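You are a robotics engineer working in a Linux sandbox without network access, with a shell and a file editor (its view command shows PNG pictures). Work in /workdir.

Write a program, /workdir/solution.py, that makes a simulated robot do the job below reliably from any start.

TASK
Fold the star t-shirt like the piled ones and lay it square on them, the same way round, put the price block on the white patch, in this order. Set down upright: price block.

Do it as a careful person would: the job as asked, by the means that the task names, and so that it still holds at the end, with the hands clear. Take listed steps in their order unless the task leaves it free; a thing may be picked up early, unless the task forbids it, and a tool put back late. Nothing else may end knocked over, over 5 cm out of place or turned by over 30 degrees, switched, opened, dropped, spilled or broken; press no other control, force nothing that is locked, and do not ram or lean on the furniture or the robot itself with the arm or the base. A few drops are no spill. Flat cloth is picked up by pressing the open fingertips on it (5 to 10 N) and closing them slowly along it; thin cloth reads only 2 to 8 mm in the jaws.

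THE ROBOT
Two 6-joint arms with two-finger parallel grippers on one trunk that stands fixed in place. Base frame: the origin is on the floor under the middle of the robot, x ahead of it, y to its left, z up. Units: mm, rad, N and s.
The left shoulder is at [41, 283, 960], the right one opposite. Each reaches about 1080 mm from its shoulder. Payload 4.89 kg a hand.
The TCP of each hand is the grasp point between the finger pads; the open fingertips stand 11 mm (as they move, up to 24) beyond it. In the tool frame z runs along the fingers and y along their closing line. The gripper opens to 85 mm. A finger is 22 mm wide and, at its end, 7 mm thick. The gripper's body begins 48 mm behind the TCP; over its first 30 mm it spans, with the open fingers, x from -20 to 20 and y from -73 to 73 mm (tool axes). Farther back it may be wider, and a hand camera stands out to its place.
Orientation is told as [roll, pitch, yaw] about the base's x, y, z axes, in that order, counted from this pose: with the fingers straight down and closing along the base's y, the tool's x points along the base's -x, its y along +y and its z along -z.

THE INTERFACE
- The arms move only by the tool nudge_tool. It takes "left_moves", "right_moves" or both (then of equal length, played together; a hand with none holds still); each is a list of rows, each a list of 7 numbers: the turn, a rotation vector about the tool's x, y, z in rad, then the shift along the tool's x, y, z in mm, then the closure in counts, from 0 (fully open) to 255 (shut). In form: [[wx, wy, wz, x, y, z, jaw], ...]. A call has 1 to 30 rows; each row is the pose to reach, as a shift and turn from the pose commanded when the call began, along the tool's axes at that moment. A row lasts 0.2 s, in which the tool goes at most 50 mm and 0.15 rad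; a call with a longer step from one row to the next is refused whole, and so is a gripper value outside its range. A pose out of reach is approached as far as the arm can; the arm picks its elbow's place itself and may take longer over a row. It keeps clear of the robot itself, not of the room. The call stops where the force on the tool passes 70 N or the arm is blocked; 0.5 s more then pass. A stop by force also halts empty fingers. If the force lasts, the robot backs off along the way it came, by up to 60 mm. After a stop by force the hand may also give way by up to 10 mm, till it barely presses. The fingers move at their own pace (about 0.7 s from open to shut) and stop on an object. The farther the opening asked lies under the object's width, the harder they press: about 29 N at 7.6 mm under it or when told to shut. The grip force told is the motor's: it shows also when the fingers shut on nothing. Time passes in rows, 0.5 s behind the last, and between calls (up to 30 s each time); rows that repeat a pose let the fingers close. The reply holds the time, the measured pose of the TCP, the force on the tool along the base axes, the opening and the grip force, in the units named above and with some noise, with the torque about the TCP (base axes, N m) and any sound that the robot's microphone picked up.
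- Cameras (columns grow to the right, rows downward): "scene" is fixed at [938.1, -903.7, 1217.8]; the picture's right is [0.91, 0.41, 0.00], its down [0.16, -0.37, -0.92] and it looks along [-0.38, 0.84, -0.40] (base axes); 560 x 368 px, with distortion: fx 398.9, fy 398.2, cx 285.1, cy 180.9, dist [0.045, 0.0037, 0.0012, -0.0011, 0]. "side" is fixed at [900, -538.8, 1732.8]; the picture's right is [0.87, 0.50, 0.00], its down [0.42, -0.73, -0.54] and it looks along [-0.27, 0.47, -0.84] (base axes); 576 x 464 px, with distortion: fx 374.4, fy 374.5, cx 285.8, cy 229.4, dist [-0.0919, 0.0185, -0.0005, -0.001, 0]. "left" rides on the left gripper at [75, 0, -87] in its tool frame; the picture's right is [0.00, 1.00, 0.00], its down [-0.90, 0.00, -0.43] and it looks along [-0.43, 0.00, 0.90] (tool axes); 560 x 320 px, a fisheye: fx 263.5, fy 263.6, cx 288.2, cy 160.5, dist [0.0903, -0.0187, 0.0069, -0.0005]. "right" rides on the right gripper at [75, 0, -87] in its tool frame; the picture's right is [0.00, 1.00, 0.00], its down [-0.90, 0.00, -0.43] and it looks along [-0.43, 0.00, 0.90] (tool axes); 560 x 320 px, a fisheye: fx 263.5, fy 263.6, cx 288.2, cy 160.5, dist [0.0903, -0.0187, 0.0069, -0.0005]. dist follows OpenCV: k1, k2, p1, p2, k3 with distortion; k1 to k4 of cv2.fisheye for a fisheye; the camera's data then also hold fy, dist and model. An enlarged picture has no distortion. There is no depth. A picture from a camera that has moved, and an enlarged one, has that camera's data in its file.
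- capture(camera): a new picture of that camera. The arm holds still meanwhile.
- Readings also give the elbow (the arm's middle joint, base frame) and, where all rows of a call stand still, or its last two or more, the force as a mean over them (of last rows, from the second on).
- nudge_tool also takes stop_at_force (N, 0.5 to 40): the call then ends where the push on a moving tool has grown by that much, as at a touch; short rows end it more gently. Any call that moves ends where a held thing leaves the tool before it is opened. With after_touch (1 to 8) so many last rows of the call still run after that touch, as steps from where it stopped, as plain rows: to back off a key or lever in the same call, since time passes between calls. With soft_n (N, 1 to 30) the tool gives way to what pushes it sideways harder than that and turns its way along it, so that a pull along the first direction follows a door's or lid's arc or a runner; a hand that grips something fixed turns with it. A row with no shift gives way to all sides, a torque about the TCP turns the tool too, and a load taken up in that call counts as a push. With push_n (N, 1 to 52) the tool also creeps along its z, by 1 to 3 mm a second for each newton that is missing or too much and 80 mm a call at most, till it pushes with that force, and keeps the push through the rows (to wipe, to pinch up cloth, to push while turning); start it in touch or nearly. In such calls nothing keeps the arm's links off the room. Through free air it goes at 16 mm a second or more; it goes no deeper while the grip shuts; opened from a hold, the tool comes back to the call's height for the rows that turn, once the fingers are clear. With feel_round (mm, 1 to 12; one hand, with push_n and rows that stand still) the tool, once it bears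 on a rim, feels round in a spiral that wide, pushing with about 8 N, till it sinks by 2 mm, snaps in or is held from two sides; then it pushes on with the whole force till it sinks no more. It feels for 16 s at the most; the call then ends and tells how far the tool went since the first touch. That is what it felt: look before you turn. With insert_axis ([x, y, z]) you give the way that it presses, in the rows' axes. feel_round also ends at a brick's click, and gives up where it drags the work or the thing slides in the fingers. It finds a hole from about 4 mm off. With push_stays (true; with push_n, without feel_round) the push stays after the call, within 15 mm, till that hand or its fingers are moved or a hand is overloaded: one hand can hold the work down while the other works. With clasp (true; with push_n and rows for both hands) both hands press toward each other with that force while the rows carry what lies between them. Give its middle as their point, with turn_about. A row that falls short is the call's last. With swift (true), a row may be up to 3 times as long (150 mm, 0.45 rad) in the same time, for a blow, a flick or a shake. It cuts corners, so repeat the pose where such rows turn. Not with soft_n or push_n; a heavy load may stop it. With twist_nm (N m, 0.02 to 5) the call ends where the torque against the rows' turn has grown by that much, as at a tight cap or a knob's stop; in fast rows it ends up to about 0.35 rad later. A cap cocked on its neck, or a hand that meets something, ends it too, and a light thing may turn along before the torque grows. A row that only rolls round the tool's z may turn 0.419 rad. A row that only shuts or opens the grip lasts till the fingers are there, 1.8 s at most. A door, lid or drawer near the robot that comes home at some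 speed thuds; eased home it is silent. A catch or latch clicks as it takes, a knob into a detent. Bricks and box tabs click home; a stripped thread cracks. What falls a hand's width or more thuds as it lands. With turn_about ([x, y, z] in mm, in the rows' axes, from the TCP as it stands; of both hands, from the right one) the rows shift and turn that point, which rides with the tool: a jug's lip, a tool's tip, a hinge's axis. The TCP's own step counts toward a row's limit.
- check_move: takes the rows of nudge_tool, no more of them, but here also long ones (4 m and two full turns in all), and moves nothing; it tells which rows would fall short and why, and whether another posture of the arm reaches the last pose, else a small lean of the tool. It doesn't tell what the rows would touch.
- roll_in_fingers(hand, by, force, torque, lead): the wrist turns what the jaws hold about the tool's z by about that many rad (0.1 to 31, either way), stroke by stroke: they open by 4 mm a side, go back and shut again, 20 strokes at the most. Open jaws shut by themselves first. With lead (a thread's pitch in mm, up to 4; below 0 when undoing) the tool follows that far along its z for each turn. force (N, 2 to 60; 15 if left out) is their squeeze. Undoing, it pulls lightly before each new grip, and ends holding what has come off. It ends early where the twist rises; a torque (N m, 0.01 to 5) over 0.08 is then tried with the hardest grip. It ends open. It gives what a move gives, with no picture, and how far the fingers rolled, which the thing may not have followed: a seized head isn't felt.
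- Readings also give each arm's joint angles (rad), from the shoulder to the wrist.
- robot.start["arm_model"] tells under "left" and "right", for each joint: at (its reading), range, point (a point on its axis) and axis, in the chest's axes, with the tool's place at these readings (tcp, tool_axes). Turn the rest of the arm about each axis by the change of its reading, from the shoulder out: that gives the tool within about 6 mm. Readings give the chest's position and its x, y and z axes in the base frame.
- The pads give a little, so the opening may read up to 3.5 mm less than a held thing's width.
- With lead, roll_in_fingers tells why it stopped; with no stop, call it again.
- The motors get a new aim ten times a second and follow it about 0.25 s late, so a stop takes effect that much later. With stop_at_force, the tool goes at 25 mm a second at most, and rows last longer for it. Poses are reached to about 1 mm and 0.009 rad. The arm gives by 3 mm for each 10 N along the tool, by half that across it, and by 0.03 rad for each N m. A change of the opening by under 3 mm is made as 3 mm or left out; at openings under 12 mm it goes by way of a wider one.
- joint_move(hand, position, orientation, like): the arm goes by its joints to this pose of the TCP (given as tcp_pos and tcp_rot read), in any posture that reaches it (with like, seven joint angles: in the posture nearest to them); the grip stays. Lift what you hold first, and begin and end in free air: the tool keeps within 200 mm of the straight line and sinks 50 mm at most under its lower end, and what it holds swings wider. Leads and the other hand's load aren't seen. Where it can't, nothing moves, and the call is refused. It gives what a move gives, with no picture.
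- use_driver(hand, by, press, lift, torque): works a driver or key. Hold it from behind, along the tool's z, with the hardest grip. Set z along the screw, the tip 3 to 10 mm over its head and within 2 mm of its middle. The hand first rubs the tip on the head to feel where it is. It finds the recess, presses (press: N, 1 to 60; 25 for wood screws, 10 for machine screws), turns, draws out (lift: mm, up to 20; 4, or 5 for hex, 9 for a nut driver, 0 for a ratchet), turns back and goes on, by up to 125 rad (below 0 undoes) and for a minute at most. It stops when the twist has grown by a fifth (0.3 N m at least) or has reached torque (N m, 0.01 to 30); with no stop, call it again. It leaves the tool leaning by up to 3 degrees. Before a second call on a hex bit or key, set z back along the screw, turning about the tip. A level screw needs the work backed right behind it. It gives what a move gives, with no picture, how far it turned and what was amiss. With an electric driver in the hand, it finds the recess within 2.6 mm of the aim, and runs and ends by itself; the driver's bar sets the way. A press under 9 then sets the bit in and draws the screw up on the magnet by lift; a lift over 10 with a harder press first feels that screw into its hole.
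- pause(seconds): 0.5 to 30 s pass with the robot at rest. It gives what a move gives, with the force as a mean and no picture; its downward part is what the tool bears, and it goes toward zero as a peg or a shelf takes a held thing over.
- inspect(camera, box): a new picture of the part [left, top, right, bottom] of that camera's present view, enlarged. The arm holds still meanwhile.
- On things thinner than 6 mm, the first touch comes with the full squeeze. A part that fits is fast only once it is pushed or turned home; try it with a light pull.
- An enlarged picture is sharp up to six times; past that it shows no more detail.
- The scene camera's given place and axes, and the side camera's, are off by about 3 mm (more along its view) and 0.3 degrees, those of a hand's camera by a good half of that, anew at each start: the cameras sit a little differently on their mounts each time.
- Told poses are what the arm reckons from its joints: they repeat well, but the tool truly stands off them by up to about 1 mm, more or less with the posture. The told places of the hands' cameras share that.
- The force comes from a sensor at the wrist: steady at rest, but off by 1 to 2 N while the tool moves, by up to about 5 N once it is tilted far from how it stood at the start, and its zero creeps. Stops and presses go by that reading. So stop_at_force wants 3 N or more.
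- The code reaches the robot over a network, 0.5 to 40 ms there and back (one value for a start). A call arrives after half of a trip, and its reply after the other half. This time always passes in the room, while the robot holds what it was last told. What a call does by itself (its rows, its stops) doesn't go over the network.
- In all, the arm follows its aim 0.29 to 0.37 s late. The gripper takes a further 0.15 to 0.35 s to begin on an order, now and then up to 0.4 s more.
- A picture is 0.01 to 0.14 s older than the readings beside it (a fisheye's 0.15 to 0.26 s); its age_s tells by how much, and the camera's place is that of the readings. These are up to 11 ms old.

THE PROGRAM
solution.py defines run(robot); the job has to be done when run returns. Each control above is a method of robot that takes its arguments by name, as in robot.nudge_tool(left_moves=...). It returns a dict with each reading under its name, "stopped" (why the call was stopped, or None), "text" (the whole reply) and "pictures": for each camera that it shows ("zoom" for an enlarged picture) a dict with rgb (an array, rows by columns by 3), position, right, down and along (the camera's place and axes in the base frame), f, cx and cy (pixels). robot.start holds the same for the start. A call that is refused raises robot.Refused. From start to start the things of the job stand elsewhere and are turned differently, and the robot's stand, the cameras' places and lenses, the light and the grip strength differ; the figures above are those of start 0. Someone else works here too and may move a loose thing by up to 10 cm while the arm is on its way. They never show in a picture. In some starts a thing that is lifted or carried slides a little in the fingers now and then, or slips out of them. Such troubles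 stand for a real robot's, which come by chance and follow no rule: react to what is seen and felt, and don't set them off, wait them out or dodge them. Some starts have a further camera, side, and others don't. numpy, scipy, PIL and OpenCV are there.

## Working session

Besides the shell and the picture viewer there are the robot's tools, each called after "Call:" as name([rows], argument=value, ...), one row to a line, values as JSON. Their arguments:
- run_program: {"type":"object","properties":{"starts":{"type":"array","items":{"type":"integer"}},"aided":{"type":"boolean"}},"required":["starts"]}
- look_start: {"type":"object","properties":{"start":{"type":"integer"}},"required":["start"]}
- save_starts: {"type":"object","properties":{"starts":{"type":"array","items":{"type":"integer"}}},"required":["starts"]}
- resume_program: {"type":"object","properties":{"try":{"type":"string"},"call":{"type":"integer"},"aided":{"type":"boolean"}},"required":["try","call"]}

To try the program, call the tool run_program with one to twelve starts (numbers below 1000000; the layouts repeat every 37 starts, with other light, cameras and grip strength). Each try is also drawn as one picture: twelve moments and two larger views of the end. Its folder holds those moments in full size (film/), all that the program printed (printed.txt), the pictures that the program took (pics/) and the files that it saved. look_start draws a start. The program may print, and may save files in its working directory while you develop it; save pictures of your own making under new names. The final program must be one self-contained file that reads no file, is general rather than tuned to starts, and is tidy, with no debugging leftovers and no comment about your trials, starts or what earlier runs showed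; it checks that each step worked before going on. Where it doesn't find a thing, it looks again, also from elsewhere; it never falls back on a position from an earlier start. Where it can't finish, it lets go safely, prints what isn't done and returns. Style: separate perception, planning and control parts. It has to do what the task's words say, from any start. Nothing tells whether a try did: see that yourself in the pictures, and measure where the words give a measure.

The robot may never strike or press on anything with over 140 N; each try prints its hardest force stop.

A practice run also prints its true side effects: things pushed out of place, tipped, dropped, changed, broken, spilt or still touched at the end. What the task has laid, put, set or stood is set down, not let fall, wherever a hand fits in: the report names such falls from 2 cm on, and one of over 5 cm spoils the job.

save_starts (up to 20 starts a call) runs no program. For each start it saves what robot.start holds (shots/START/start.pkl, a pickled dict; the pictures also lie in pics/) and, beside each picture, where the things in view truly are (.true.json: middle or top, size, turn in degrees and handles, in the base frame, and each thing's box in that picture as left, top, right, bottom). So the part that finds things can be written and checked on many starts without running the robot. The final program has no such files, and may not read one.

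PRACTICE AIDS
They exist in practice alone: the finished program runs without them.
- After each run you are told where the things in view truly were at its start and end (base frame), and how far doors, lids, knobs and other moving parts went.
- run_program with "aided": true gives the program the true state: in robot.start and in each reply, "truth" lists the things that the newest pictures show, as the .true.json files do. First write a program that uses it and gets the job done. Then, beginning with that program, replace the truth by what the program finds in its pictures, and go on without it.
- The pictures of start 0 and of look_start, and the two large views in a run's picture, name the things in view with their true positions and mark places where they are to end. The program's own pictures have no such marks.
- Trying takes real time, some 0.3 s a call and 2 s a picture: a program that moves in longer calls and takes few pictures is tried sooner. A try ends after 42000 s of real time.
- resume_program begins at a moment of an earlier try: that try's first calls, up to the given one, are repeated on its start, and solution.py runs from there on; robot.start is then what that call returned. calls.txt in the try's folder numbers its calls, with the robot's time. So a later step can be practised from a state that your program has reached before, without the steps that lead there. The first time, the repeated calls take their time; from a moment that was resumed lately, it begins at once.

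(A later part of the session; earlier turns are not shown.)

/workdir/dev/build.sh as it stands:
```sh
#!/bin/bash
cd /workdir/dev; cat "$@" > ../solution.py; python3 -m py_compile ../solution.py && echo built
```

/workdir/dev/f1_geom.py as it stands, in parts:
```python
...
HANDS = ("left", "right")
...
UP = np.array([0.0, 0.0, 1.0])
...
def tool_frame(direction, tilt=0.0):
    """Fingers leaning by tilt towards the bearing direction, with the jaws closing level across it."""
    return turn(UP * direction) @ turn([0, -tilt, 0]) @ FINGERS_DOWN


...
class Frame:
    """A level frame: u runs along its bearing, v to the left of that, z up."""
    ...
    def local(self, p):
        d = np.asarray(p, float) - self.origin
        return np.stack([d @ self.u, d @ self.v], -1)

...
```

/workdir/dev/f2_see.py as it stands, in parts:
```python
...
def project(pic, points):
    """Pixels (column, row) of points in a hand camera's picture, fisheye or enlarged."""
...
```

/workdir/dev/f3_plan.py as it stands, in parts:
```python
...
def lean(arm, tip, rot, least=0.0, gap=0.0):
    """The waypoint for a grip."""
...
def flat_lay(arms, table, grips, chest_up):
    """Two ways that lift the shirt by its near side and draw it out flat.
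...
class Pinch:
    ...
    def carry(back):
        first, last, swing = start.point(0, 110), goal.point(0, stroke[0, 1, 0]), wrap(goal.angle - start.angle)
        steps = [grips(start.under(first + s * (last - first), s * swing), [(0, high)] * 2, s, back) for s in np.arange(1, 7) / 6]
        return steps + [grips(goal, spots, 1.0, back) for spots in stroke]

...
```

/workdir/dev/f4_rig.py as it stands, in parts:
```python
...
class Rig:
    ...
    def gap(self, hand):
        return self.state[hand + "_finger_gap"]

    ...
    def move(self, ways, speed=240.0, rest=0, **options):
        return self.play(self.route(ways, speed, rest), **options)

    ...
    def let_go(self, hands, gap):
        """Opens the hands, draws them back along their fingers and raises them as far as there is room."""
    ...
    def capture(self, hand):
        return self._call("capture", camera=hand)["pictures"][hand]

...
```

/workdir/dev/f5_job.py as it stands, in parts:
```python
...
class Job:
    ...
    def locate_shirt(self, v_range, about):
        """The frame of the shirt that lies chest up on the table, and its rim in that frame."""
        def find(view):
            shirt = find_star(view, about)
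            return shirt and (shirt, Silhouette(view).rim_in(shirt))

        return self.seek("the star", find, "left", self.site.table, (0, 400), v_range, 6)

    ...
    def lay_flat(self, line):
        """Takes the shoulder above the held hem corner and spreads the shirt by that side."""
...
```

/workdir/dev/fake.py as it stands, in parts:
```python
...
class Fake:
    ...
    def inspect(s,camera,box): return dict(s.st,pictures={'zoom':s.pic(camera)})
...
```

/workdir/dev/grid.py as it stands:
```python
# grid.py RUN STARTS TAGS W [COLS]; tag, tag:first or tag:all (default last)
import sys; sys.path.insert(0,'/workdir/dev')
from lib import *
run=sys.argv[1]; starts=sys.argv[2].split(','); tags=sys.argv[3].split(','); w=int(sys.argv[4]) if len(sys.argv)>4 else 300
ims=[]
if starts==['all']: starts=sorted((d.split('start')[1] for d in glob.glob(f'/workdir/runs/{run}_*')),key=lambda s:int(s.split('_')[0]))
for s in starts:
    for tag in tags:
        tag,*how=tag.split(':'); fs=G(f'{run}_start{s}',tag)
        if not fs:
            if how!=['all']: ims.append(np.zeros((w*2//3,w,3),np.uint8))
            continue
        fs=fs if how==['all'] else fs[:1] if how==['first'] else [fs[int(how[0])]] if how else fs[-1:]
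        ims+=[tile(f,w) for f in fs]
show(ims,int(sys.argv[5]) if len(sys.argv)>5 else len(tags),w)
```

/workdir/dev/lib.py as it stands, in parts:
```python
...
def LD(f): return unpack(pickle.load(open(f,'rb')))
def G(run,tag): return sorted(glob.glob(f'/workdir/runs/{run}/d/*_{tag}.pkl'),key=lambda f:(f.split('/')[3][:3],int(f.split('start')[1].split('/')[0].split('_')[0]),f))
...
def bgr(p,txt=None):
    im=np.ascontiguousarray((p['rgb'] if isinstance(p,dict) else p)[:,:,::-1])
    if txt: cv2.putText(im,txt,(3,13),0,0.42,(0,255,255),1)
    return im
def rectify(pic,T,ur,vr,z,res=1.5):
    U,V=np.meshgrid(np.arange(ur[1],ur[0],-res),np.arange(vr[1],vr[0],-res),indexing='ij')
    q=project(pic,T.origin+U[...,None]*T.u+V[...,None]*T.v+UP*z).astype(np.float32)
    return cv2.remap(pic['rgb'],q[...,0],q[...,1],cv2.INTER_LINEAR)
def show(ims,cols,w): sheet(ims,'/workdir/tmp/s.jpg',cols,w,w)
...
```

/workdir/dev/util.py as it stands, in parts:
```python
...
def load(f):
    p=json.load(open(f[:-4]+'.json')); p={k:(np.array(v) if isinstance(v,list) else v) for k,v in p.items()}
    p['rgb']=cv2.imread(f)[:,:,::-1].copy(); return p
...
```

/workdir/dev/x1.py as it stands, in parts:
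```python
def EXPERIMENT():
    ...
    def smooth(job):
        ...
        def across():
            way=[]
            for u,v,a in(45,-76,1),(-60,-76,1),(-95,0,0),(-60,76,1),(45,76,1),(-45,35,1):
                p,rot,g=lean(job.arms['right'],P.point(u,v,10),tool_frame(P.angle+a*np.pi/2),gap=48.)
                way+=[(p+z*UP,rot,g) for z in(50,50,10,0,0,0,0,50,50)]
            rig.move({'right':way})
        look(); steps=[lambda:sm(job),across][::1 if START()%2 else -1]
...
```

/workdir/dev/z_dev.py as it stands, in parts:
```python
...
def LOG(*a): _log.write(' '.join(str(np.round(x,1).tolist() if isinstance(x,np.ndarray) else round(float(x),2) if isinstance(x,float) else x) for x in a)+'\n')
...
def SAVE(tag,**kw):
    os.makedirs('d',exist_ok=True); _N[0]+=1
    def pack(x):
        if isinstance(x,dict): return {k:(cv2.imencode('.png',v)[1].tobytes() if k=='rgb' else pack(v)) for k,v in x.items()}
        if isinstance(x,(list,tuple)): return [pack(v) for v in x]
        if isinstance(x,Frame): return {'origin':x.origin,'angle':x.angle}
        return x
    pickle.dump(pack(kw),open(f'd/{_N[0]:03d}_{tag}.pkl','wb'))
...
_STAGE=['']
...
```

View /workdir/tmp/s.jpg

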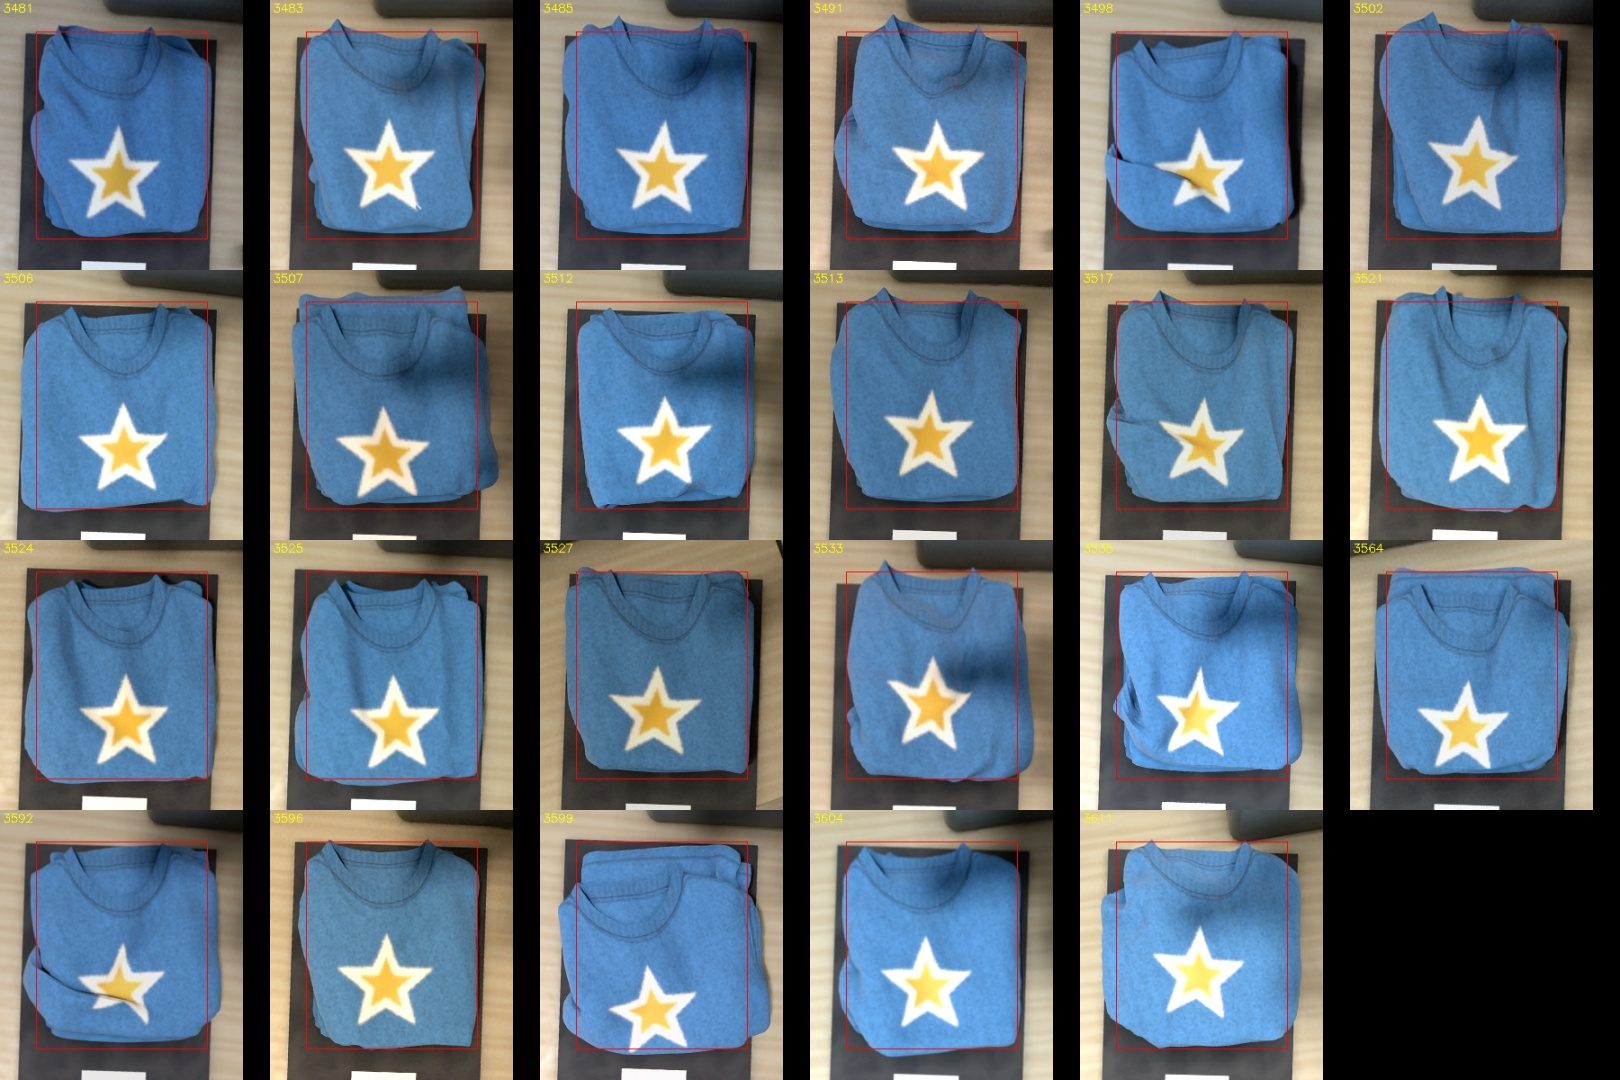

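```bash
cd /workdir/runs; for d in 025_* 026_* 027_*; do if grep -q "^PILED" $d/log.txt; then s=${d##*start}; echo -n "$s L$((s%37)) "; awk '/^== lay_on_pile/{b=""} /^(pinch|tilts)/{b=b" | "$0} /^PILED/{print b; exit}' $d/log.txt | sed "s/'left': //g; s/'right': //g"; fi; done; sed -n '/== lay_on_pile/,/== smooth/p' 027_start3592/log.txt | cut -c1-190
```

```text
3481 L3  | pinch True {0.3, 0.0} | tilts {0.3, 0.15} | tilts {0.59, 0.3}
3483 L5  | pinch True {0.3, 0.0} | tilts {0.3, 0.45} | tilts {0.7, 0.3}
3485 L7  | pinch True {0.3, 0.0} | tilts {0.3, 0.4} | tilts {0.3, 0.3}
3491 L13  | pinch True {0.3, 0.0} | tilts {0.3, 0.45} | tilts {0.6, 0.31}
3498 L20  | pinch True {0.3, 0.0} | tilts {0.32, 0.3} | tilts {1.07, 0.31}
3502 L24  | pinch True {0.3, 0.0} | tilts {0.32, 0.25} | tilts {0.65, 0.31}
3506 L28  | pinch True {0.3, 0.0} | tilts {0.3, 0.4} | tilts {0.3, 0.3}
3507 L29  | pinch True {0.3, 0.0} | tilts {0.38, 0.55} | tilts {0.71, 0.38}
3512 L34  | pinch True {0.3, 0.0} | tilts {0.39, 0.5} | tilts {0.7, 0.42}
3513 L35  | pinch True {0.3, 0.0} | tilts {0.3, 0.35} | tilts {0.3, 0.3}
3517 L2  | pinch True {0.3, 0.0} | tilts {0.3, 0.25} | tilts {0.45, 0.3}
3521 L6  | pinch True {0.3, 0.0} | tilts {0.3, 0.15} | tilts {0.3, 0.3}
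3524 L9  | pinch True {0.3, 0.0} | tilts {0.3, 0.0} | tilts {0.5, 0.3}
3525 L10  | pinch True {0.3, 0.0} | tilts {0.3, 0.1} | tilts {0.4, 0.3}
3527 L12  | pinch True {0.3, 0.0} | tilts {0.3, 0.6} | tilts {0.3, 0.3}
3533 L18  | pinch True {0.3, 0.0} | tilts {0.37, 0.65} | tilts {0.5, 0.39}
3535 L20  | pinch True {0.3, 0.0} | pinch True {0.3, 0.0} | tilts {0.3, 0.3} | tilts {0.88, 0.3}
3564 L12  | pinch True {0.3, 0.0} | tilts {0.3, 0.6} | tilts {0.3, 0.3}
3592 L3  | pinch True {0.3, 0.0} | tilts {0.3, 0.1} | tilts {0.73, 0.3}
3596 L7  | pinch True {0.3, 0.0} | tilts {0.3, 0.35} | tilts {0.3, 0.3}
3599 L10  | pinch True {0.3, 0.0} | tilts {0.3, 0.1} | tilts {0.4, 0.3}
3604 L15  | pinch True {0.3, 0.0} | tilts {0.3, 0.35} | tilts {0.5, 0.31}
3611 L22  | pinch True {0.3, 0.0} | tilts {0.31, 0.35} | tilts {0.45, 0.3}
== lay_on_pile
   t=165.6 r=1615 n=7 l:[595, 364, 978] F[0.3, -0.2, 0.3] gap 85.2 r:[808, -215, 1109] F[-0.2, 0.2, 0.1] gap 85.2  
   truth [[340, 255], [41, 243], [79, 319], [367, 340], [168, 242]] 0.49 top 30.0
seek the pile [([826, -219, 788], 5.1), [217.0, 179.0], ([943, -206, 788], 5.1)]
   t=168.6 r=1618 n=11 l:[707, 66, 1195] F[0.2, 0.4, -0.6] gap 85.2 r:[602, -296, 982] F[0.6, -0.1, -0.2] gap 85.2  
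   truth [[340, 255], [41, 243], [79, 319], [367, 340], [168, 242]] 0.49 top 30.0
seek the star [([764, -45, 741], -93.3), '']
half waist [-218.8, -3.5] top -0.84 end -3.52 b -161.03 211.54
   t=171.8 r=1621 n=12 l:[683, 226, 927] F[-1.2, 0.5, 0.3] gap 34.1  
   t=174.1 r=1623 n=8 l:[680, 165, 835] F[-0.5, 0.9, 0.2] gap 34.1 r:[670, -13, 836] F[-0.2, -0.1, -0.1] gap 42.0  
   t=175.4 r=1630 n=3 l:[680, 165, 769] F[-0.2, -0.2, 9.3] gap 34.3 r:[669, -13, 766] F[-0.2, -0.2, 1.2] gap 42.0  
   t=178.0 r=1675 n=9 l:[680, 166, 770] F[-1.5, -0.5, 7.2] gap 3.6 r:[669, -14, 767] F[1.2, 1.8, 5.9] gap 4.1  
   t=179.6 r=1709 n=5 l:[679, 165, 791] F[-1.1, -0.2, -0.3] gap 3.6 r:[668, -14, 788] F[0.0, 0.6, -0.7] gap 4.1  
pinch True {'left': 0.3, 'right': 0.0}
tilts {'left': 0.3, 'right': 0.1}
   t=182.8 r=1767 n=12 l:[791, 161, 1143] F[-1.0, -1.3, -0.3] gap 3.6 r:[778, -23, 1143] F[-0.1, 1.4, -0.3] gap 4.1  
tilts {'left': 0.73, 'right': 0.3}
   t=188.6 r=1864 n=24 l:[727, -278, 1164] F[0.5, 3.9, 1.1] gap 3.1 r:[914, -271, 1172] F[-3.3, 0.1, -0.7] gap 3.6  
   t=191.5 r=1911 n=11 l:[710, -67, 971] F[2.4, 1.8, 1.1] gap 3.1 r:[904, -100, 976] F[-3.9, 0.6, 0.2] gap 3.6  
   t=194.4 r=1972 n=11 l:[731, -310, 826] F[0.9, 4.0, 1.7] gap 3.1 r:[921, -291, 832] F[-2.0, -0.1, 0.1] gap 3.6  
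   check left hand would fall short: row 7 (row 7: the arm would meet the other arm; short by 27.0 mm and 0.0 rad; no clear posture reaches the last pose from here; it d
   t=196.7 r=2010 n=5 l:[707, -312, 851] F[-1.4, 2.5, 1.5] gap 25.9 r:[922, -301, 865] F[0.1, 0.6, -0.5] gap 25.7  
   t=198.2 r=2011 n=4 r:[922, -300, 964] F[0.7, 0.4, -0.1] gap 25.7  
   check left hand would fall short: row 3 (row 3: the arm would meet the other arm; short by 27.0 mm and 0.0 rad; no clear posture reaches the last pose from here; it d
   t=202.3 r=2014 n=17 l:[595, 363, 980] F[0.4, -0.4, 0.0] gap 84.7 r:[804, -219, 1132] F[-0.3, 0.1, -0.2] gap 85.2  
PILED 17.75 star [-0.7, -8.5] 1.14 rim [-107.5, -101.0] [110.9, 107.3]
PILED truth [[-72, 92], [-103, -83], [97, -89], [104, 73]] None top 51.86 neck [98.4, 1.3] own [[79, -28], [93, -81], [29, -75], [16, -6]] pile [([-0.0, -1.0], 0), ([13.0, 6.0], -3)]
   t=204.6 r=2019 n=7 r:[609, -238, 933] F[0.4, -0.5, -1.6] gap 85.2  
   t=207.5 r=2022 n=11 r:[796, -433, 934] F[0.3, 1.0, -0.5] gap 85.2  
seek the pile 17.75
   t=214.3 r=2083 n=30 r:[760, -280, 864] F[0.3, -0.4, 0.0] gap 48.0  
   t=221.0 r=2140 n=30 r:[758, -149, 825] F[0.1, -0.3, 2.3] gap 48.5  
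   t=227.7 r=2243 n=30 r:[777, -189, 864] F[0.0, 0.1, 0.2] gap 48.0  
   t=228.6 r=2244 n=1 r:[777, -189, 864] F[0.1, 0.1, -0.2] gap 48.0  
   t=232.1 r=2247 n=14 l:[595, 363, 980] F[0.5, -0.1, -0.2] gap 84.7 r:[803, -219, 1132] F[-0.1, 0.1, 0.0] gap 85.2  
PILED 16.36 star [-2.5, -4.8] 1.84 rim [-107.5, -104.0] [103.7, 106.0]
PILED truth [[-93, 76], [-102, -84], [102, -92], [99, 77]] None top 43.86 neck [94.8, 5.6] own [[77, -28], [92, -82], [29, -77], [16, -6]] pile [([-0.0, -0.0], 0), ([13.0, 6.0], -3)]
   t=234.3 r=2250 n=7 r:[610, -238, 933] F[-0.1, -0.1, -1.3] gap 85.2  
   t=237.3 r=2253 n=11 r:[796, -434, 934] F[-0.1, 1.5, -0.5] gap 85.2  
seek the pile 16.36
== smooth
```

```bash
cd /workdir; mkdir -p dev/old6; cp dev/f?_*.py dev/x1.py dev/z_dev.py dev/old6/; (python3 dev/fake2.py $(seq 0 18) > tmp/a.txt & python3 dev/fake2.py $(seq 19 36) > tmp/b.txt; wait); cat tmp/a.txt tmp/b.txt | sed "s/'left': //g; s/'right': //g; s/[\"']//g" | cut -c1-220
```

```text
0 t 202.6 cpu 3 bad 0 [] [{0.2}, {0.0, 0.0}, fold [186.0, 440.0] 0.0, {0.3, 0.2}, {0.5, 0.3}] [] 
1 t 220.9 cpu 5 bad 0 [] [{0.2}, {0.4, 0.2}, fold [186.0, 520.0] 0.0, push 100 0.2 r, {0.37, 0.4}, {0.7, 0.38}, push -100 0.19 r] [] 
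2 t 203.8 cpu 3 bad 0 [] [{0.2}, {0.0, 0.0}, fold [186.0, 440.0] 0.0, {0.3, 0.25}, {0.45, 0.3}] [] 
3 t 222.6 cpu 3 bad 1 [(141.2, near, 15)] [{0.14}, {0.0, 0.0}, fold [186.0, 440.0] 0.0, push 60 0.2 r, {0.3, 0.1}, {0.6, 0.3}, push -60 0.2 r] [] 
4 t 222.9 cpu 3 bad 1 [(151.7, near, 0)] [{0.2}, {0.05, 0.0}, fold [186.0, 480.0] 0.0, push 100 0.2 r, {0.3, 0.3}, {0.5, 0.3}, push -100 0.2 r] [] 
5 t 201.3 cpu 4 bad 0 [] [{0.28}, {0.05, 0.05}, fold [186.0, 440.0] 0.0, {0.3, 0.35}, {0.46, 0.3}] [] 
6 t 202.3 cpu 3 bad 0 [] [{0.14}, {0.0, 0.0}, fold [186.0, 440.0] 0.0, {0.3, 0.1}, {0.3, 0.3}] [] 
7 t 203.0 cpu 3 bad 0 [] [{0.28}, {0.0, 0.1}, fold [186.0, 440.0] 0.0, {0.3, 0.35}, {0.3, 0.3}] [] 
8 t 46.2 cpu 1 bad 0 [] [] [Not done: folding the shirt, as the right arm does not reach enough of the table., Not done: placing the price block, which comes after the shirt.] 
9 t 202.1 cpu 3 bad 0 [] [{0.0}, {0.0, 0.0}, fold [186.0, 440.0] 0.0, {0.3, 0.0}, {0.46, 0.3}] [] 
10 t 200.7 cpu 3 bad 0 [] [{0.14}, {0.0, 0.0}, fold [186.0, 440.0] 0.0, {0.3, 0.1}, {0.35, 0.3}] [] 
11 t 204.1 cpu 2 bad 0 [] [{0.14}, {0.0, 0.0}, fold [186.0, 440.0] 0.0, {0.3, 0.05}, {0.3, 0.3}] [] 
12 t 236.9 cpu 4 bad 1 [(129.1, near, 15)] [push -150 0.2 l, {0.21}, {0.33}, {0.3, 0.48}, fold [186.0, 290.0] 0.0, {0.3, 0.55}, {0.3, 0.3}, push 150 0.2 r] [] 
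13 t 199.5 cpu 3 bad 2 [(101.9, near, 13), (139.7, near, 11)] [{0.28}, {0.1, 0.15}, fold [186.0, 440.0] 0.0, {0.3, 0.45}, {0.55, 0.31}] [] 
14 t 222.3 cpu 5 bad 0 [] [{0.2}, {0.42, 0.24}, fold [186.0, 520.0] 0.0, push 100 0.2 r, {0.37, 0.5}, {0.89, 0.42}, push -100 0.2 r] [] 
15 t 224.3 cpu 4 bad 1 [(151.9, near, -1)] [{0.2}, {0.1, 0.0}, fold [186.0, 440.0] 0.0, push 60 0.2 r, {0.3, 0.3}, {0.55, 0.3}, push -60 0.2 r] [] 
16 t 203.3 cpu 3 bad 0 [] [{0.14}, {0.0, 0.0}, fold [186.0, 440.0] 0.0, {0.3, 0.05}, {0.4, 0.3}] [] 
17 t 202.9 cpu 3 bad 0 [] [{0.28}, {0.0, 0.05}, fold [186.0, 440.0] 0.0, {0.3, 0.25}, {0.3, 0.3}] [] 
18 t 199.5 cpu 7 bad 1 [(93.9, near, 2)] [{0.48}, {0.62, 0.65}, fold [186.0, 439.0] -0.15, {0.35, 0.6}, {0.5, 0.47}] [] 
19 t 202.5 cpu 3 bad 2 [(107.0, near, 14), (110.1, near, 14)] [{0.34}, {0.05, 0.2}, fold [186.0, 440.0] 0.0, {0.3, 0.5}, {0.4, 0.31}] [] 
20 t 221.4 cpu 4 bad 1 [(150.7, near, 6)] [{0.2}, {0.1, 0.0}, fold [186.0, 480.0] 0.0, push 100 0.2 r, {0.3, 0.3}, {0.6, 0.31}, push -100 0.2 r] [] 
21 t 222.2 cpu 4 bad 0 [] [{0.14}, {0.15, 0.0}, fold [186.0, 480.0] 0.0, push 100 0.2 r, {0.32, 0.25}, {0.85, 0.31}, push -100 0.2 r] [] 
22 t 222.5 cpu 4 bad 1 [(103.5, near, 15)] [{0.2}, {0.1, 0.0}, fold [186.0, 480.0] 0.0, push 100 0.2 r, {0.3, 0.35}, {0.5, 0.31}, push -100 0.18 r] [] 
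23 t 204.7 cpu 3 bad 0 [] [{0.14}, {0.0, 0.0}, fold [186.0, 440.0] 0.0, {0.3, 0.05}, {0.3, 0.3}] [] 
24 t 222.9 cpu 4 bad 1 [(151.5, near, 11)] [{0.2}, {0.1, 0.0}, fold [186.0, 480.0] 0.0, push 100 0.2 r, {0.3, 0.35}, {0.55, 0.31}, push -100 0.18 r] [] 
25 t 203.1 cpu 3 bad 0 [] [{0.14}, {0.0, 0.0}, fold [186.0, 440.0] 0.0, {0.3, 0.15}, {0.42, 0.3}] [] 
26 t 223.7 cpu 4 bad 1 [(151.5, near, 12)] [{0.2}, {0.1, 0.05}, fold [186.0, 480.0] 0.0, push 80 0.2 r, {0.3, 0.35}, {0.55, 0.31}, push -80 0.18 r] [] 
27 t 203.1 cpu 3 bad 0 [] [{0.14}, {0.0, 0.0}, fold [186.0, 440.0] 0.0, {0.3, 0.0}, {0.35, 0.3}] [] 
28 t 206.9 cpu 3 bad 2 [(99.9, near, 10), (107.1, near, 12)] [{0.28}, {0.3, 0.39}, fold [186.0, 440.0] 0.0, {0.3, 0.35}, {0.3, 0.3}] [] 
29 t 221.3 cpu 5 bad 0 [] [{0.28}, {0.39, 0.24}, fold [186.0, 480.0] 0.0, push 100 0.2 r, {0.36, 0.5}, {0.6, 0.43}, push -100 0.24 r] [] 
30 t 223.1 cpu 3 bad 0 [] [{0.07}, {0.0, 0.0}, fold [186.0, 440.0] 0.0, push 60 0.2 r, {0.3, 0.0}, {0.41, 0.3}, push -60 0.2 r] [] 
31 t 201.3 cpu 3 bad 0 [] [{0.07}, {0.0, 0.0}, fold [186.0, 440.0] 0.0, {0.3, 0.0}, {0.42, 0.3}] [] 
32 t 45.6 cpu 1 bad 0 [] [] [Not done: folding the shirt, as the right arm does not reach enough of the table., Not done: placing the price block, which comes after the shirt.] 
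33 t 202.3 cpu 3 bad 0 [] [{0.14}, {0.0, 0.0}, fold [186.0, 440.0] 0.0, {0.3, 0.15}, {0.3, 0.3}] [] 
34 t 220.1 cpu 5 bad 0 [] [{0.28}, {0.42, 0.28}, fold [186.0, 480.0] 0.0, push 100 0.2 r, {0.36, 0.55}, {0.55, 0.47}, push -100 0.27 r] [] 
35 t 203.2 cpu 3 bad 0 [] [{0.28}, {0.0, 0.1}, fold [186.0, 440.0] 0.0, {0.3, 0.35}, {0.3, 0.3}] [] 
36 t 219.5 cpu 5 bad 0 [] [{0.28}, {0.39, 0.24}, fold [186.0, 480.0] 0.0, push 100 0.2 r, {0.36, 0.5}, {0.65, 0.43}, push -100 0.24 r] [] 
```

```bash
cd /workdir/runs; grep -h "^pinch" 02[1-7]_*/log.txt | sed "s/'left': /L/g; s/'right': /R/g" | sort | uniq -c | sort -k2,2 -k1,1nr | head -40; for s in 3604 3611; do sed -n '/== slide_board/,/== lay_on_pile/p' 027_start$s/log.txt | head -24 | cut -c1-170; done
```

```text
     78 pinch True {R0.0}
     60 pinch True {L0.3, R0.0}
     46 pinch True {L0.0}
     35 pinch True {L0.0, R0.0}
     10 pinch True {R0.05}
      7 pinch True {R0.1}
      5 pinch True {R0.15}
      4 pinch True {L0.05, R0.0}
      4 pinch True {R0.25}
      4 pinch True {R0.4}
      4 pinch True {R0.55}
      3 pinch True {L0.0, R0.2}
      3 pinch True {L0.1, R0.0}
      3 pinch True {L0.15, R0.0}
      3 pinch True {R0.35}
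      2 pinch True {L0.0, R0.3}
      2 pinch True {L0.3, R-0.1}
      2 pinch True {L0.55}
      1 pinch False {L0.0}
      1 pinch False {R0.0}
      1 pinch False {R0.25}
      1 pinch False {R0.35}
      1 pinch True {L0.0, R0.15}
      1 pinch True {L0.0, R0.25}
      1 pinch True {L0.05}
      1 pinch True {L0.1, R0.3}
      1 pinch True {L0.15, R0.25}
      1 pinch True {L0.1}
      1 pinch True {L0.2, R0.0}
      1 pinch True {L0.25, R0.0}
      1 pinch True {L0.25, R0.25}
      1 pinch True {L0.3, R-0.05}
      1 pinch True {L0.3, R0.25}
      1 pinch True {L0.35, R0.25}
      1 pinch True {L0.45}
      1 pinch True {L0.5}
      1 pinch True {R0.2}
      1 pinch True {R0.3}
      1 pinch True {R0.45}
      1 pinch True {R0.5}
== slide_board
   t=147.3 r=1447 n=16 l:[642, 400, 978] F[0.1, 0.0, -0.6] gap 85.1 r:[840, -399, 806] F[-1.3, -0.3, 0.6] gap 0.0  
   t=149.8 r=1449 n=1 r:[841, -400, 765] F[-1.3, -0.3, 0.3] gap 0.0 stopped in row 1 (right hand): the force on the tool changed by as much as was asked; the  
   t=153.7 r=1454 n=3 r:[846, -324, 766] F[-1.1, -4.7, 0.2] gap 0.0  
   t=154.5 r=1454 n=1 r:[844, -338, 769] F[-1.6, -0.6, -0.4] gap 0.0  
   t=156.9 r=1456 n=9 r:[844, -346, 903] F[-0.4, -0.5, -0.3] gap 0.0  
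   t=160.1 r=1458 n=13 l:[642, 399, 978] F[0.0, 0.3, 0.4] gap 85.1 r:[732, -185, 949] F[-0.5, -0.4, -0.4] gap 84.7  
seek the white patch ([723, -164, 749], -10.1)
== lay_on_pile
== slide_board
   t=265.0 r=2358 n=24 l:[643, 398, 980] F[0.5, -0.5, -0.6] gap 85.1 r:[895, -44, 802] F[0.5, 0.4, 0.1] gap 0.0  
   t=267.4 r=2360 n=1 r:[895, -44, 765] F[-0.5, -0.9, 1.7] gap 0.0 stopped in row 1 (right hand): the force on the tool changed by as much as was asked; the  
   t=271.2 r=2379 n=3 r:[883, -116, 766] F[0.3, 2.3, 0.1] gap 0.0  
   t=272.0 r=2380 n=1 r:[885, -101, 769] F[-0.3, 0.1, 0.4] gap 0.0  
   t=274.4 r=2382 n=9 r:[882, -96, 903] F[0.5, -0.6, 0.2] gap 0.0  
   t=278.1 r=2384 n=15 l:[643, 398, 980] F[0.2, -0.4, 0.1] gap 85.1 r:[765, -216, 951] F[0.0, -0.4, -1.5] gap 85.1  
seek the white patch ([713, -219, 749], -10.6)
== pick_up
   t=280.6 r=2388 n=8 l:[855, 532, 1061] F[0.1, 0.0, 0.0] gap 85.1 r:[659, -261, 981] F[-0.4, -0.7, -0.3] gap 85.1  
   t=284.1 r=2391 n=14 l:[708, 41, 1194] F[0.3, -0.2, -0.3] gap 85.1 r:[658, -261, 981] F[-0.4, -0.1, 0.0] gap 85.1  
   t=286.6 r=2394 n=9 l:[642, 399, 980] F[0.4, 0.5, 0.4] gap 85.1  
   t=289.5 r=2396 n=7 r:[945, -212, 898] F[0.3, 0.2, 0.0] gap 40.3  
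   t=291.5 r=2415 n=3 r:[945, -210, 827] F[-0.3, -0.8, 0.6] gap 40.3  
   t=295.3 r=2499 n=9 r:[946, -210, 822] F[0.4, 0.5, 7.0] gap 3.7  
== slide_board
   t=152.3 r=1600 n=17 l:[654, 380, 978] F[0.8, -0.7, -0.2] gap 85.2 r:[856, -416, 804] F[0.4, 1.2, -0.5] gap 0.0  
   t=154.9 r=1602 n=1 r:[856, -416, 765] F[-0.2, 1.5, 0.8] gap 0.0 stopped in row 1 (right hand): the force on the tool changed by as much as was asked; the  
   t=160.4 r=1609 n=4 r:[858, -301, 766] F[-0.3, -1.7, 0.8] gap 0.0  
   t=161.2 r=1610 n=1 r:[857, -315, 769] F[0.5, 1.8, -0.5] gap 0.0  
   t=163.7 r=1612 n=9 r:[857, -322, 903] F[0.1, 1.4, -0.8] gap 0.0  
   t=167.2 r=1615 n=14 l:[654, 380, 978] F[-0.1, -0.4, 0.6] gap 85.2 r:[740, -169, 947] F[0.8, 0.5, 0.0] gap 84.8  
seek the white patch ([735, -138, 748], -10.9)
== lay_on_pile
== slide_board
   t=272.1 r=2395 n=23 l:[654, 378, 979] F[-0.8, -0.9, 0.2] gap 85.2 r:[906, -21, 800] F[-1.3, -2.0, -0.2] gap 0.0  
   t=274.5 r=2397 n=1 r:[906, -21, 764] F[-0.4, -1.9, 0.5] gap 0.0 stopped in row 1 (right hand): the force on the tool changed by as much as was asked; the  
   t=280.0 r=2449 n=4 r:[886, -134, 765] F[0.0, 1.0, -0.7] gap 0.0  
   t=280.9 r=2451 n=1 r:[889, -121, 768] F[-1.1, -2.2, -0.6] gap 0.0  
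   t=283.3 r=2453 n=9 r:[882, -116, 902] F[-1.1, -1.7, 0.2] gap 0.0  
   t=287.0 r=2455 n=15 l:[654, 378, 979] F[-0.2, 0.1, -0.1] gap 85.2 r:[774, -234, 951] F[0.5, 0.5, -0.4] gap 85.2  
seek the white patch ([715, -231, 748], -12.3)
== pick_up
   t=289.5 r=2458 n=8 l:[884, 535, 1039] F[-0.4, -0.4, 0.8] gap 85.2 r:[648, -282, 983] F[0.3, -0.1, -0.3] gap 85.2  
   t=293.1 r=2462 n=14 l:[709, 33, 1194] F[-1.0, -1.3, 0.2] gap 85.2 r:[648, -282, 983] F[0.3, -0.5, 0.3] gap 85.2  
   t=295.6 r=2465 n=9 l:[653, 378, 980] F[-0.2, -0.4, -0.2] gap 85.2  
   t=298.7 r=2467 n=7 r:[946, -230, 902] F[-0.6, -0.8, 0.0] gap 40.5  
   t=300.0 r=2475 n=3 r:[945, -231, 832] F[-0.4, -0.4, 0.5] gap 40.5  
   t=307.8 r=2692 n=9 r:[946, -231, 822] F[0.2, -2.0, 6.8] gap 6.5  
```

```bash
cd /workdir; cat dev/x2.py | head -40; sed -n '/== lay_askew/,/== double_up/p' runs/027_start3589/log.txt | head -24 | cut -c1-200; grep -n "" runs/027_start3589/calls.txt | sed -n '78,100p' | cut -c1-120; echo; awk '/== lay_askew/{n++} n==2' runs/027_start3612/log.txt | head -24 | cut -c1-200
```

```text
def EXPERIMENT():
    global _run
    def _run(robot):
        job=Job(robot); rig=job.rig; site=job.site; job.survey()
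        B=site.table.under(site.patch.origin,site.pile.angle-site.table.angle).at(140,0)
        for hand,v0,v1 in(('right',-150,-131+80),('left',230,131)):
            d=B.angle-SIDE[hand]*np.pi/2
            tilt=least_tilt(job.arms[hand],B.point(0,v1,3),d,0.15); rot=tool_frame(d,tilt)
            P=lambda v,z:B.point(0,v,z+11*abs(rot[2,0]))-rot[:,2]*11
            LOG('tilt',tilt)
            rig.move({hand:[(P(v0,120),rot,85),(P(v0,25),)],OTHER[hand]:[parking(job.arms,site.table,OTHER[hand])]})
            LOG(rig.move({hand:[(P(v0,2),)]},stop_at_force=5))
            for s in(0.25,0.5,0.75,1):
                if rig.move({hand:[(P(v0+s*(v1-v0),2),)]},stop_at_force=25): break
            rig.move({hand:[(P(v1+10*SIDE[hand],10),),(P(v1+20*SIDE[hand],120),)]})
            site.patch=job.seek("the white patch", find_patch, "right", site.patch, (-80, 80), (-130, 130), 0, 1.0)
            LOG([(t['name'],t.get('centre',t.get('top')),t.get('yaw')) for t in rig.TRUTH])
== lay_askew
   t=111.4 r=1163 n=11 l:[563, 373, 1117] F[0.6, 0.1, -0.2] gap 2.1 r:[566, -39, 1118] F[-0.3, 1.4, 0.4] gap 3.1  
   t=114.9 r=1211 n=14 l:[902, 390, 788] F[-0.1, 0.2, -0.4] gap 2.1 r:[904, -47, 790] F[-0.7, 0.6, -0.2] gap 3.1  
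   t=118.2 r=1246 n=9 r:[899, -49, 919] F[-0.6, 0.6, -0.2] gap 44.7  
== lay_flat
tilts {'right': 0.2}
   t=121.1 r=1273 n=11 r:[637, 154, 1139] F[-0.1, -0.2, 0.1] gap 85.3  
   truth [[202, 413], [293, 593], [62, 474], [357, 145], [163, 234]] 0.6 top 70.0
seek the shirt 
fit 0.96 ([756, 16, 741], -135.6)
fit 0.72 ([668, 319, 741], 168.1)
flat chest
   t=123.3 r=1294 n=7 r:[701, 166, 834] F[0.6, 0.0, 0.1] gap 30.4  
   t=124.6 r=1305 n=3 r:[701, 166, 766] F[-0.7, -0.8, 3.0] gap 30.9  
   t=132.2 r=1402 n=9 r:[702, 166, 766] F[1.3, -1.4, 7.3] gap 2.7  
   t=133.9 r=1422 n=5 r:[701, 165, 786] F[0.8, -0.2, 0.1] gap 2.7  
pinch True {'right': 0.0}
   t=137.8 r=1464 n=16 l:[964, 376, 1158] F[0.5, -1.7, -1.0] gap 2.1 r:[964, 3, 1154] F[-1.9, 4.8, 0.8] gap 2.3  
   t=141.5 r=1502 n=15 l:[612, 375, 785] F[0.3, -1.8, -0.3] gap 2.1 r:[614, 3, 783] F[0.4, 3.0, 0.6] gap 2.3  
   t=144.8 r=1521 n=9 l:[606, 375, 915] F[0.4, 0.5, -0.4] gap 44.7 r:[610, -1, 914] F[-0.5, 0.2, 0.4] gap 45.1  
== double_up
== lay_askew
   t=205.3 r=2220 n=11 l:[595, 345, 1119] F[0.7, 0.9, -0.6] gap 0.0 r:[601, -17, 1119] F[-0.9, 1.0, 0.1] gap 4.0 stopped in row 10 (left hand): the held thing left the tool; the commanded pose is now 
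!! The shirt is taken up anew: a move ended early: stopped in row 10 (left hand): the held thing left the tool; the commanded pose is now the measured one.
78:78 118.2 s check_move
79:79 121.1 s nudge_tool
80:80 121.1 s capture
81:81 121.2 s inspect
82:82 121.3 s check_move
83:83 123.3 s nudge_tool
84:84 124.6 s nudge_tool
85:85 132.2 s nudge_tool
86:86 133.9 s nudge_tool
87:87 137.8 s nudge_tool
88:88 141.5 s nudge_tool
89:89 141.5 s check_move
90:90 144.8 s nudge_tool
91:91 144.8 s check_move
92:92 148.1 s nudge_tool
93:93 148.1 s capture
94:94 148.1 s inspect
95:95 148.3 s check_move
96:96 149.9 s nudge_tool
97:97 149.9 s capture
98:98 150.0 s inspect
99:99 150.1 s check_move
100:100 152.5 s nudge_tool

== lay_askew
   t=182.4 r=1968 n=14 l:[466, 410, 1117] F[2.3, -1.0, -0.4] gap 3.1 r:[471, -16, 1116] F[-0.1, 1.4, 0.3] gap 2.4  
   t=185.9 r=2015 n=14 l:[806, 426, 788] F[1.2, -1.5, 0.3] gap 3.1 r:[807, -26, 787] F[-0.3, 0.9, 1.2] gap 2.4  
   t=189.0 r=2050 n=9 r:[802, -29, 916] F[-0.3, 0.0, -0.4] gap 45.6  
== lay_flat
tilts {'right': 0.14}
   t=191.9 r=2081 n=11 r:[575, 186, 1148] F[-0.2, -0.3, 0.3] gap 85.2  
   truth [[292, 600], [152, 415], [292, 182], [55, 496], [147, 252]] 0.59 top 71.0
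seek the shirt 
fit 0.9 ([650, 65, 741], -137.6)
fit 0.66 ([574, 366, 741], 165.5)
flat BACK
   t=194.3 r=2111 n=7 r:[600, 216, 832] F[-0.6, 0.0, 0.9] gap 30.4  
   t=195.6 r=2127 n=3 r:[601, 217, 766] F[-0.8, -1.5, 8.1] gap 30.8  
   t=203.7 r=2236 n=9 r:[601, 217, 766] F[-0.4, -1.1, 6.3] gap 3.1  
   t=205.3 r=2259 n=5 r:[600, 216, 787] F[-0.4, -0.2, -0.3] gap 1.9  
pinch True {'right': 0.0}
   t=209.4 r=2309 n=17 l:[447, 403, 1159] F[2.5, -4.8, 0.1] gap 3.6 r:[452, 25, 1157] F[0.5, 4.9, 0.7] gap 1.9  
   t=213.3 r=2353 n=15 l:[818, 404, 785] F[0.8, -3.0, 0.0] gap 3.6 r:[819, 37, 782] F[-0.8, 2.6, 1.2] gap 1.9  
   t=216.7 r=2372 n=9 l:[815, 405, 916] F[1.0, -0.7, -0.3] gap 44.9 r:[817, 34, 912] F[-0.4, -0.1, 0.3] gap 45.1  
== double_up
   t=220.0 r=2375 n=13 l:[682, 195, 1226] F[0.5, -0.7, 0.7] gap 85.2 r:[502, -196, 977] F[0.2, -0.3, 0.1] gap 85.2  
   truth [[422, 561], [217, 537], [-25, 314], [237, 282], [212, 194]] 0.68 top 37.0
seek the star [([704, 22, 741], -95.0), '']
```

```bash
cd /workdir; cat > dev/x3.py <<'E'

def RESUMED(robot,s,run='027'):
    import glob
    st=pickle.load(open(f'/workdir/shots/{s%37}/start.pkl','rb'))
    for k in('arm_model','chest position'): robot.start.setdefault(k,st[k])
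    job=Job(robot); _J[0]=job; rig=job.rig
    T=pickle.load(open(sorted(glob.glob(f'/workdir/runs/{run}_start{s}/d/*lay_flat.pkl'))[0],'rb'))['T']; job.site.table=Frame(T['origin'],T['angle'])
    for h in HANDS:
        if rig.gap(h)<10: rig.opening[h]=0
    return job
def PEEK(job,tag):
    rig,T=job.rig,job.site.table; a,b=rig.tip('left'),rig.tip('right'); robot=rig.robot
    pts=[p+d for p in(a+60*T.v,b-60*T.v) for d in(60*UP,-420*UP+80*T.u,-420*UP-80*T.u)]
    r=robot.capture(camera='scene'); v=r['pictures']['scene']; px=project(v,pts); size=np.array(v['rgb'].shape[1::-1])
    t=next((t for t in r.get('truth') or [] if 'star' in t['name']),None)
    if t: LOG('PEEK',tag,np.round(np.c_[T.local(np.array(t['own_corners'])),np.array(t['own_corners'])[:,2]-740]).astype(int).tolist())
    low=np.clip(px.min(0)-10,0,size-30); high=np.clip(px.max(0)+10,low+30,size)
    SAVE('peek',pic=robot.inspect(camera='scene',box=[int(x) for x in(*low,*high)])['pictures']['zoom'])
def EXPERIMENT():
    global _run
    def _run(robot):
        job=RESUMED(robot,3589); rig,table=job.rig,job.site.table
        grips={"left":(rig.tip("left"),tool_frame(table.angle)),"right":(rig.tip("right"),rig.aim['right'][1])}
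        lift,lay=flat_lay(job.arms,table,grips,True)
        rig.carry(lift,240,rest=3); PEEK(job,'hang')
        rig.move({'left':[(None,)]},rest=6); PEEK(job,'wait')
        tip=rig.tip('left')
        rig.carry({'left':[lean(job.arms['left'],tip,tool_frame(table.angle+np.pi/2,-0.8),0.3)]},rest=3); PEEK(job,'turned')
        rots=[tool_frame(table.angle+np.pi/2,t) for t in(-0.8,-0.6,-0.3)]
        lay['left']=[lean(job.arms['left'],p+rot[:,2]*24,r,0.1) for (p,rot,g),r in zip(lay['left'],rots)]
        rig.carry(lay); rig.let_go(HANDS,45); _STAGE[0]='double_up'
        job.locate_shirt((130,610),table.angle-np.pi/2)
E
cd dev; ./build.sh f1_geom.py f2_see.py f3_plan.py f4_rig.py f5_job.py z_dev.py x3.py
```

```text
built
```

Call:
resume_program(try="027_start3589", call=86, aided=true)

```text
start 3589: the program ran to its end; ended at 155 s after 16 calls; force stops 0; side effects: none; picture: runs/028_start3589/film.png
truly, at the start (base frame, mm): blue star t-shirt middle [835.0, 458.0, 778.0], its own corners (two of the hem, then the upper outer ends) [[775.0, 491.0, 746.0], [824.0, 464.0, 745.0], [816.0, 362.0, 745.0], [822.0, 558.0, 749.0]], the middle of its top edge [912.0, 412.0, 745.0], 21% lying open; price block middle [723.0, -442.0, 755.0], turned 123.0 degrees; white patch top [652.0, -204.0, 748.0], turned -90.0 degrees; black stall board middle [790.0, -204.0, 744.0], turned -90.0 degrees; folded blue t-shirt middle [825.0, -209.0, 779.0], turned -89.0 degrees; folded blue t-shirt middle [835.0, -205.0, 758.0], turned -91.0 degrees; white tub middle [828.0, 458.0, 780.0], turned -118.0 degrees
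truly, at the end (base frame, mm): blue star t-shirt middle [744.0, 181.0, 749.0], its own corners (two of the hem, then the upper outer ends) [[770.0, 346.0, 741.0], [636.0, 368.0, 744.0], [676.0, 74.0, 741.0], [976.0, 131.0, 760.0]], the middle of its top edge [761.0, 8.0, 743.0], 70% lying open; price block middle [723.0, -442.0, 755.0], turned 123.0 degrees; white patch top [652.0, -204.0, 748.0], turned -90.0 degrees; folded blue t-shirt middle [825.0, -209.0, 779.0], turned -89.0 degrees; black stall board middle [790.0, -204.0, 744.0], turned -90.0 degrees; folded blue t-shirt middle [835.0, -205.0, 758.0], turned -91.0 degrees
```

```bash
cd /workdir; cut -c1-170 runs/028_start3589/log.txt; python3 dev/grid.py 028 3589 peek:all,double_up 420 4
```

```text
   t=137.8 r=1223 n=16 l:[963, 376, 1160] F[0.8, -2.0, -0.7] gap 2.1 r:[962, 2, 1158] F[-2.0, 4.0, 1.2] gap 2.3  
PEEK hang [[394, 532, 264], [360, 579, 408], [344, 272, 328], [395, 344, 53]]
   t=139.9 r=1244 n=7 l:[963, 376, 1160] F[0.6, -1.8, -1.1] gap 2.1  
PEEK wait [[397, 525, 263], [360, 579, 408], [347, 272, 327], [418, 341, 54]]
   t=143.9 r=1291 n=16 l:[969, 391, 1155] F[0.7, -5.4, -0.9] gap 2.1  
PEEK turned [[386, 565, 250], [370, 579, 420], [353, 280, 331], [431, 341, 55]]
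   t=147.7 r=1339 n=15 l:[614, 380, 786] F[0.6, -5.3, -0.4] gap 2.1 r:[616, 5, 787] F[0.7, 5.1, 0.0] gap 2.1  
   t=151.4 r=1359 n=9 l:[611, 389, 915] F[0.2, 0.3, -0.7] gap 45.1 r:[610, 0, 916] F[-0.1, 0.6, 0.1] gap 44.7  
   t=154.7 r=1361 n=13 l:[746, 164, 1205] F[-0.1, -0.1, -0.7] gap 85.3 r:[600, -225, 982] F[-0.2, -0.2, 0.0] gap 85.3  
   truth [[173, 550], [40, 573], [78, 279], [378, 334], [162, 212]] 0.7 top 43.0
seek the star [([769, -28, 741], -80.2), '']
```

View /workdir/tmp/s.jpg

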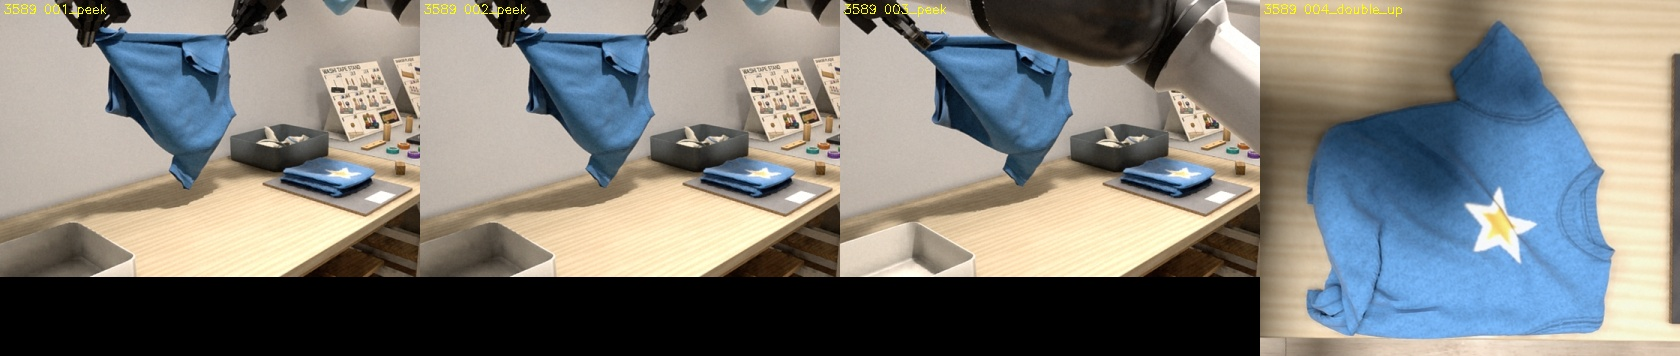

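```bash
cd /workdir; python3 - <<'E'
import sys; sys.path.insert(0,'dev')
from lib import *
ims=[]
for f in G('028_start3589','peek')[::2]:
    im=LD(f)['pic']['rgb']; h,w=im.shape[:2]; ims.append(bgr(cv2.resize(im[int(.02*h):int(.55*h),int(.12*w):int(.47*w)],(440,440))))
d=LD(G('028_start3589','double_up')[0]); ims.append(bgr(rectify(d['pic'],d['T'],(0,330),(300,630),10,0.75)))
d=LD(G('027_start3589','lay_flat')[0]); ims.append(bgr(rectify(d['pic'],d['T'],(90,420),(320,650),10,0.75)))
show(ims,4,440)
E
```

```text
(no output)
```

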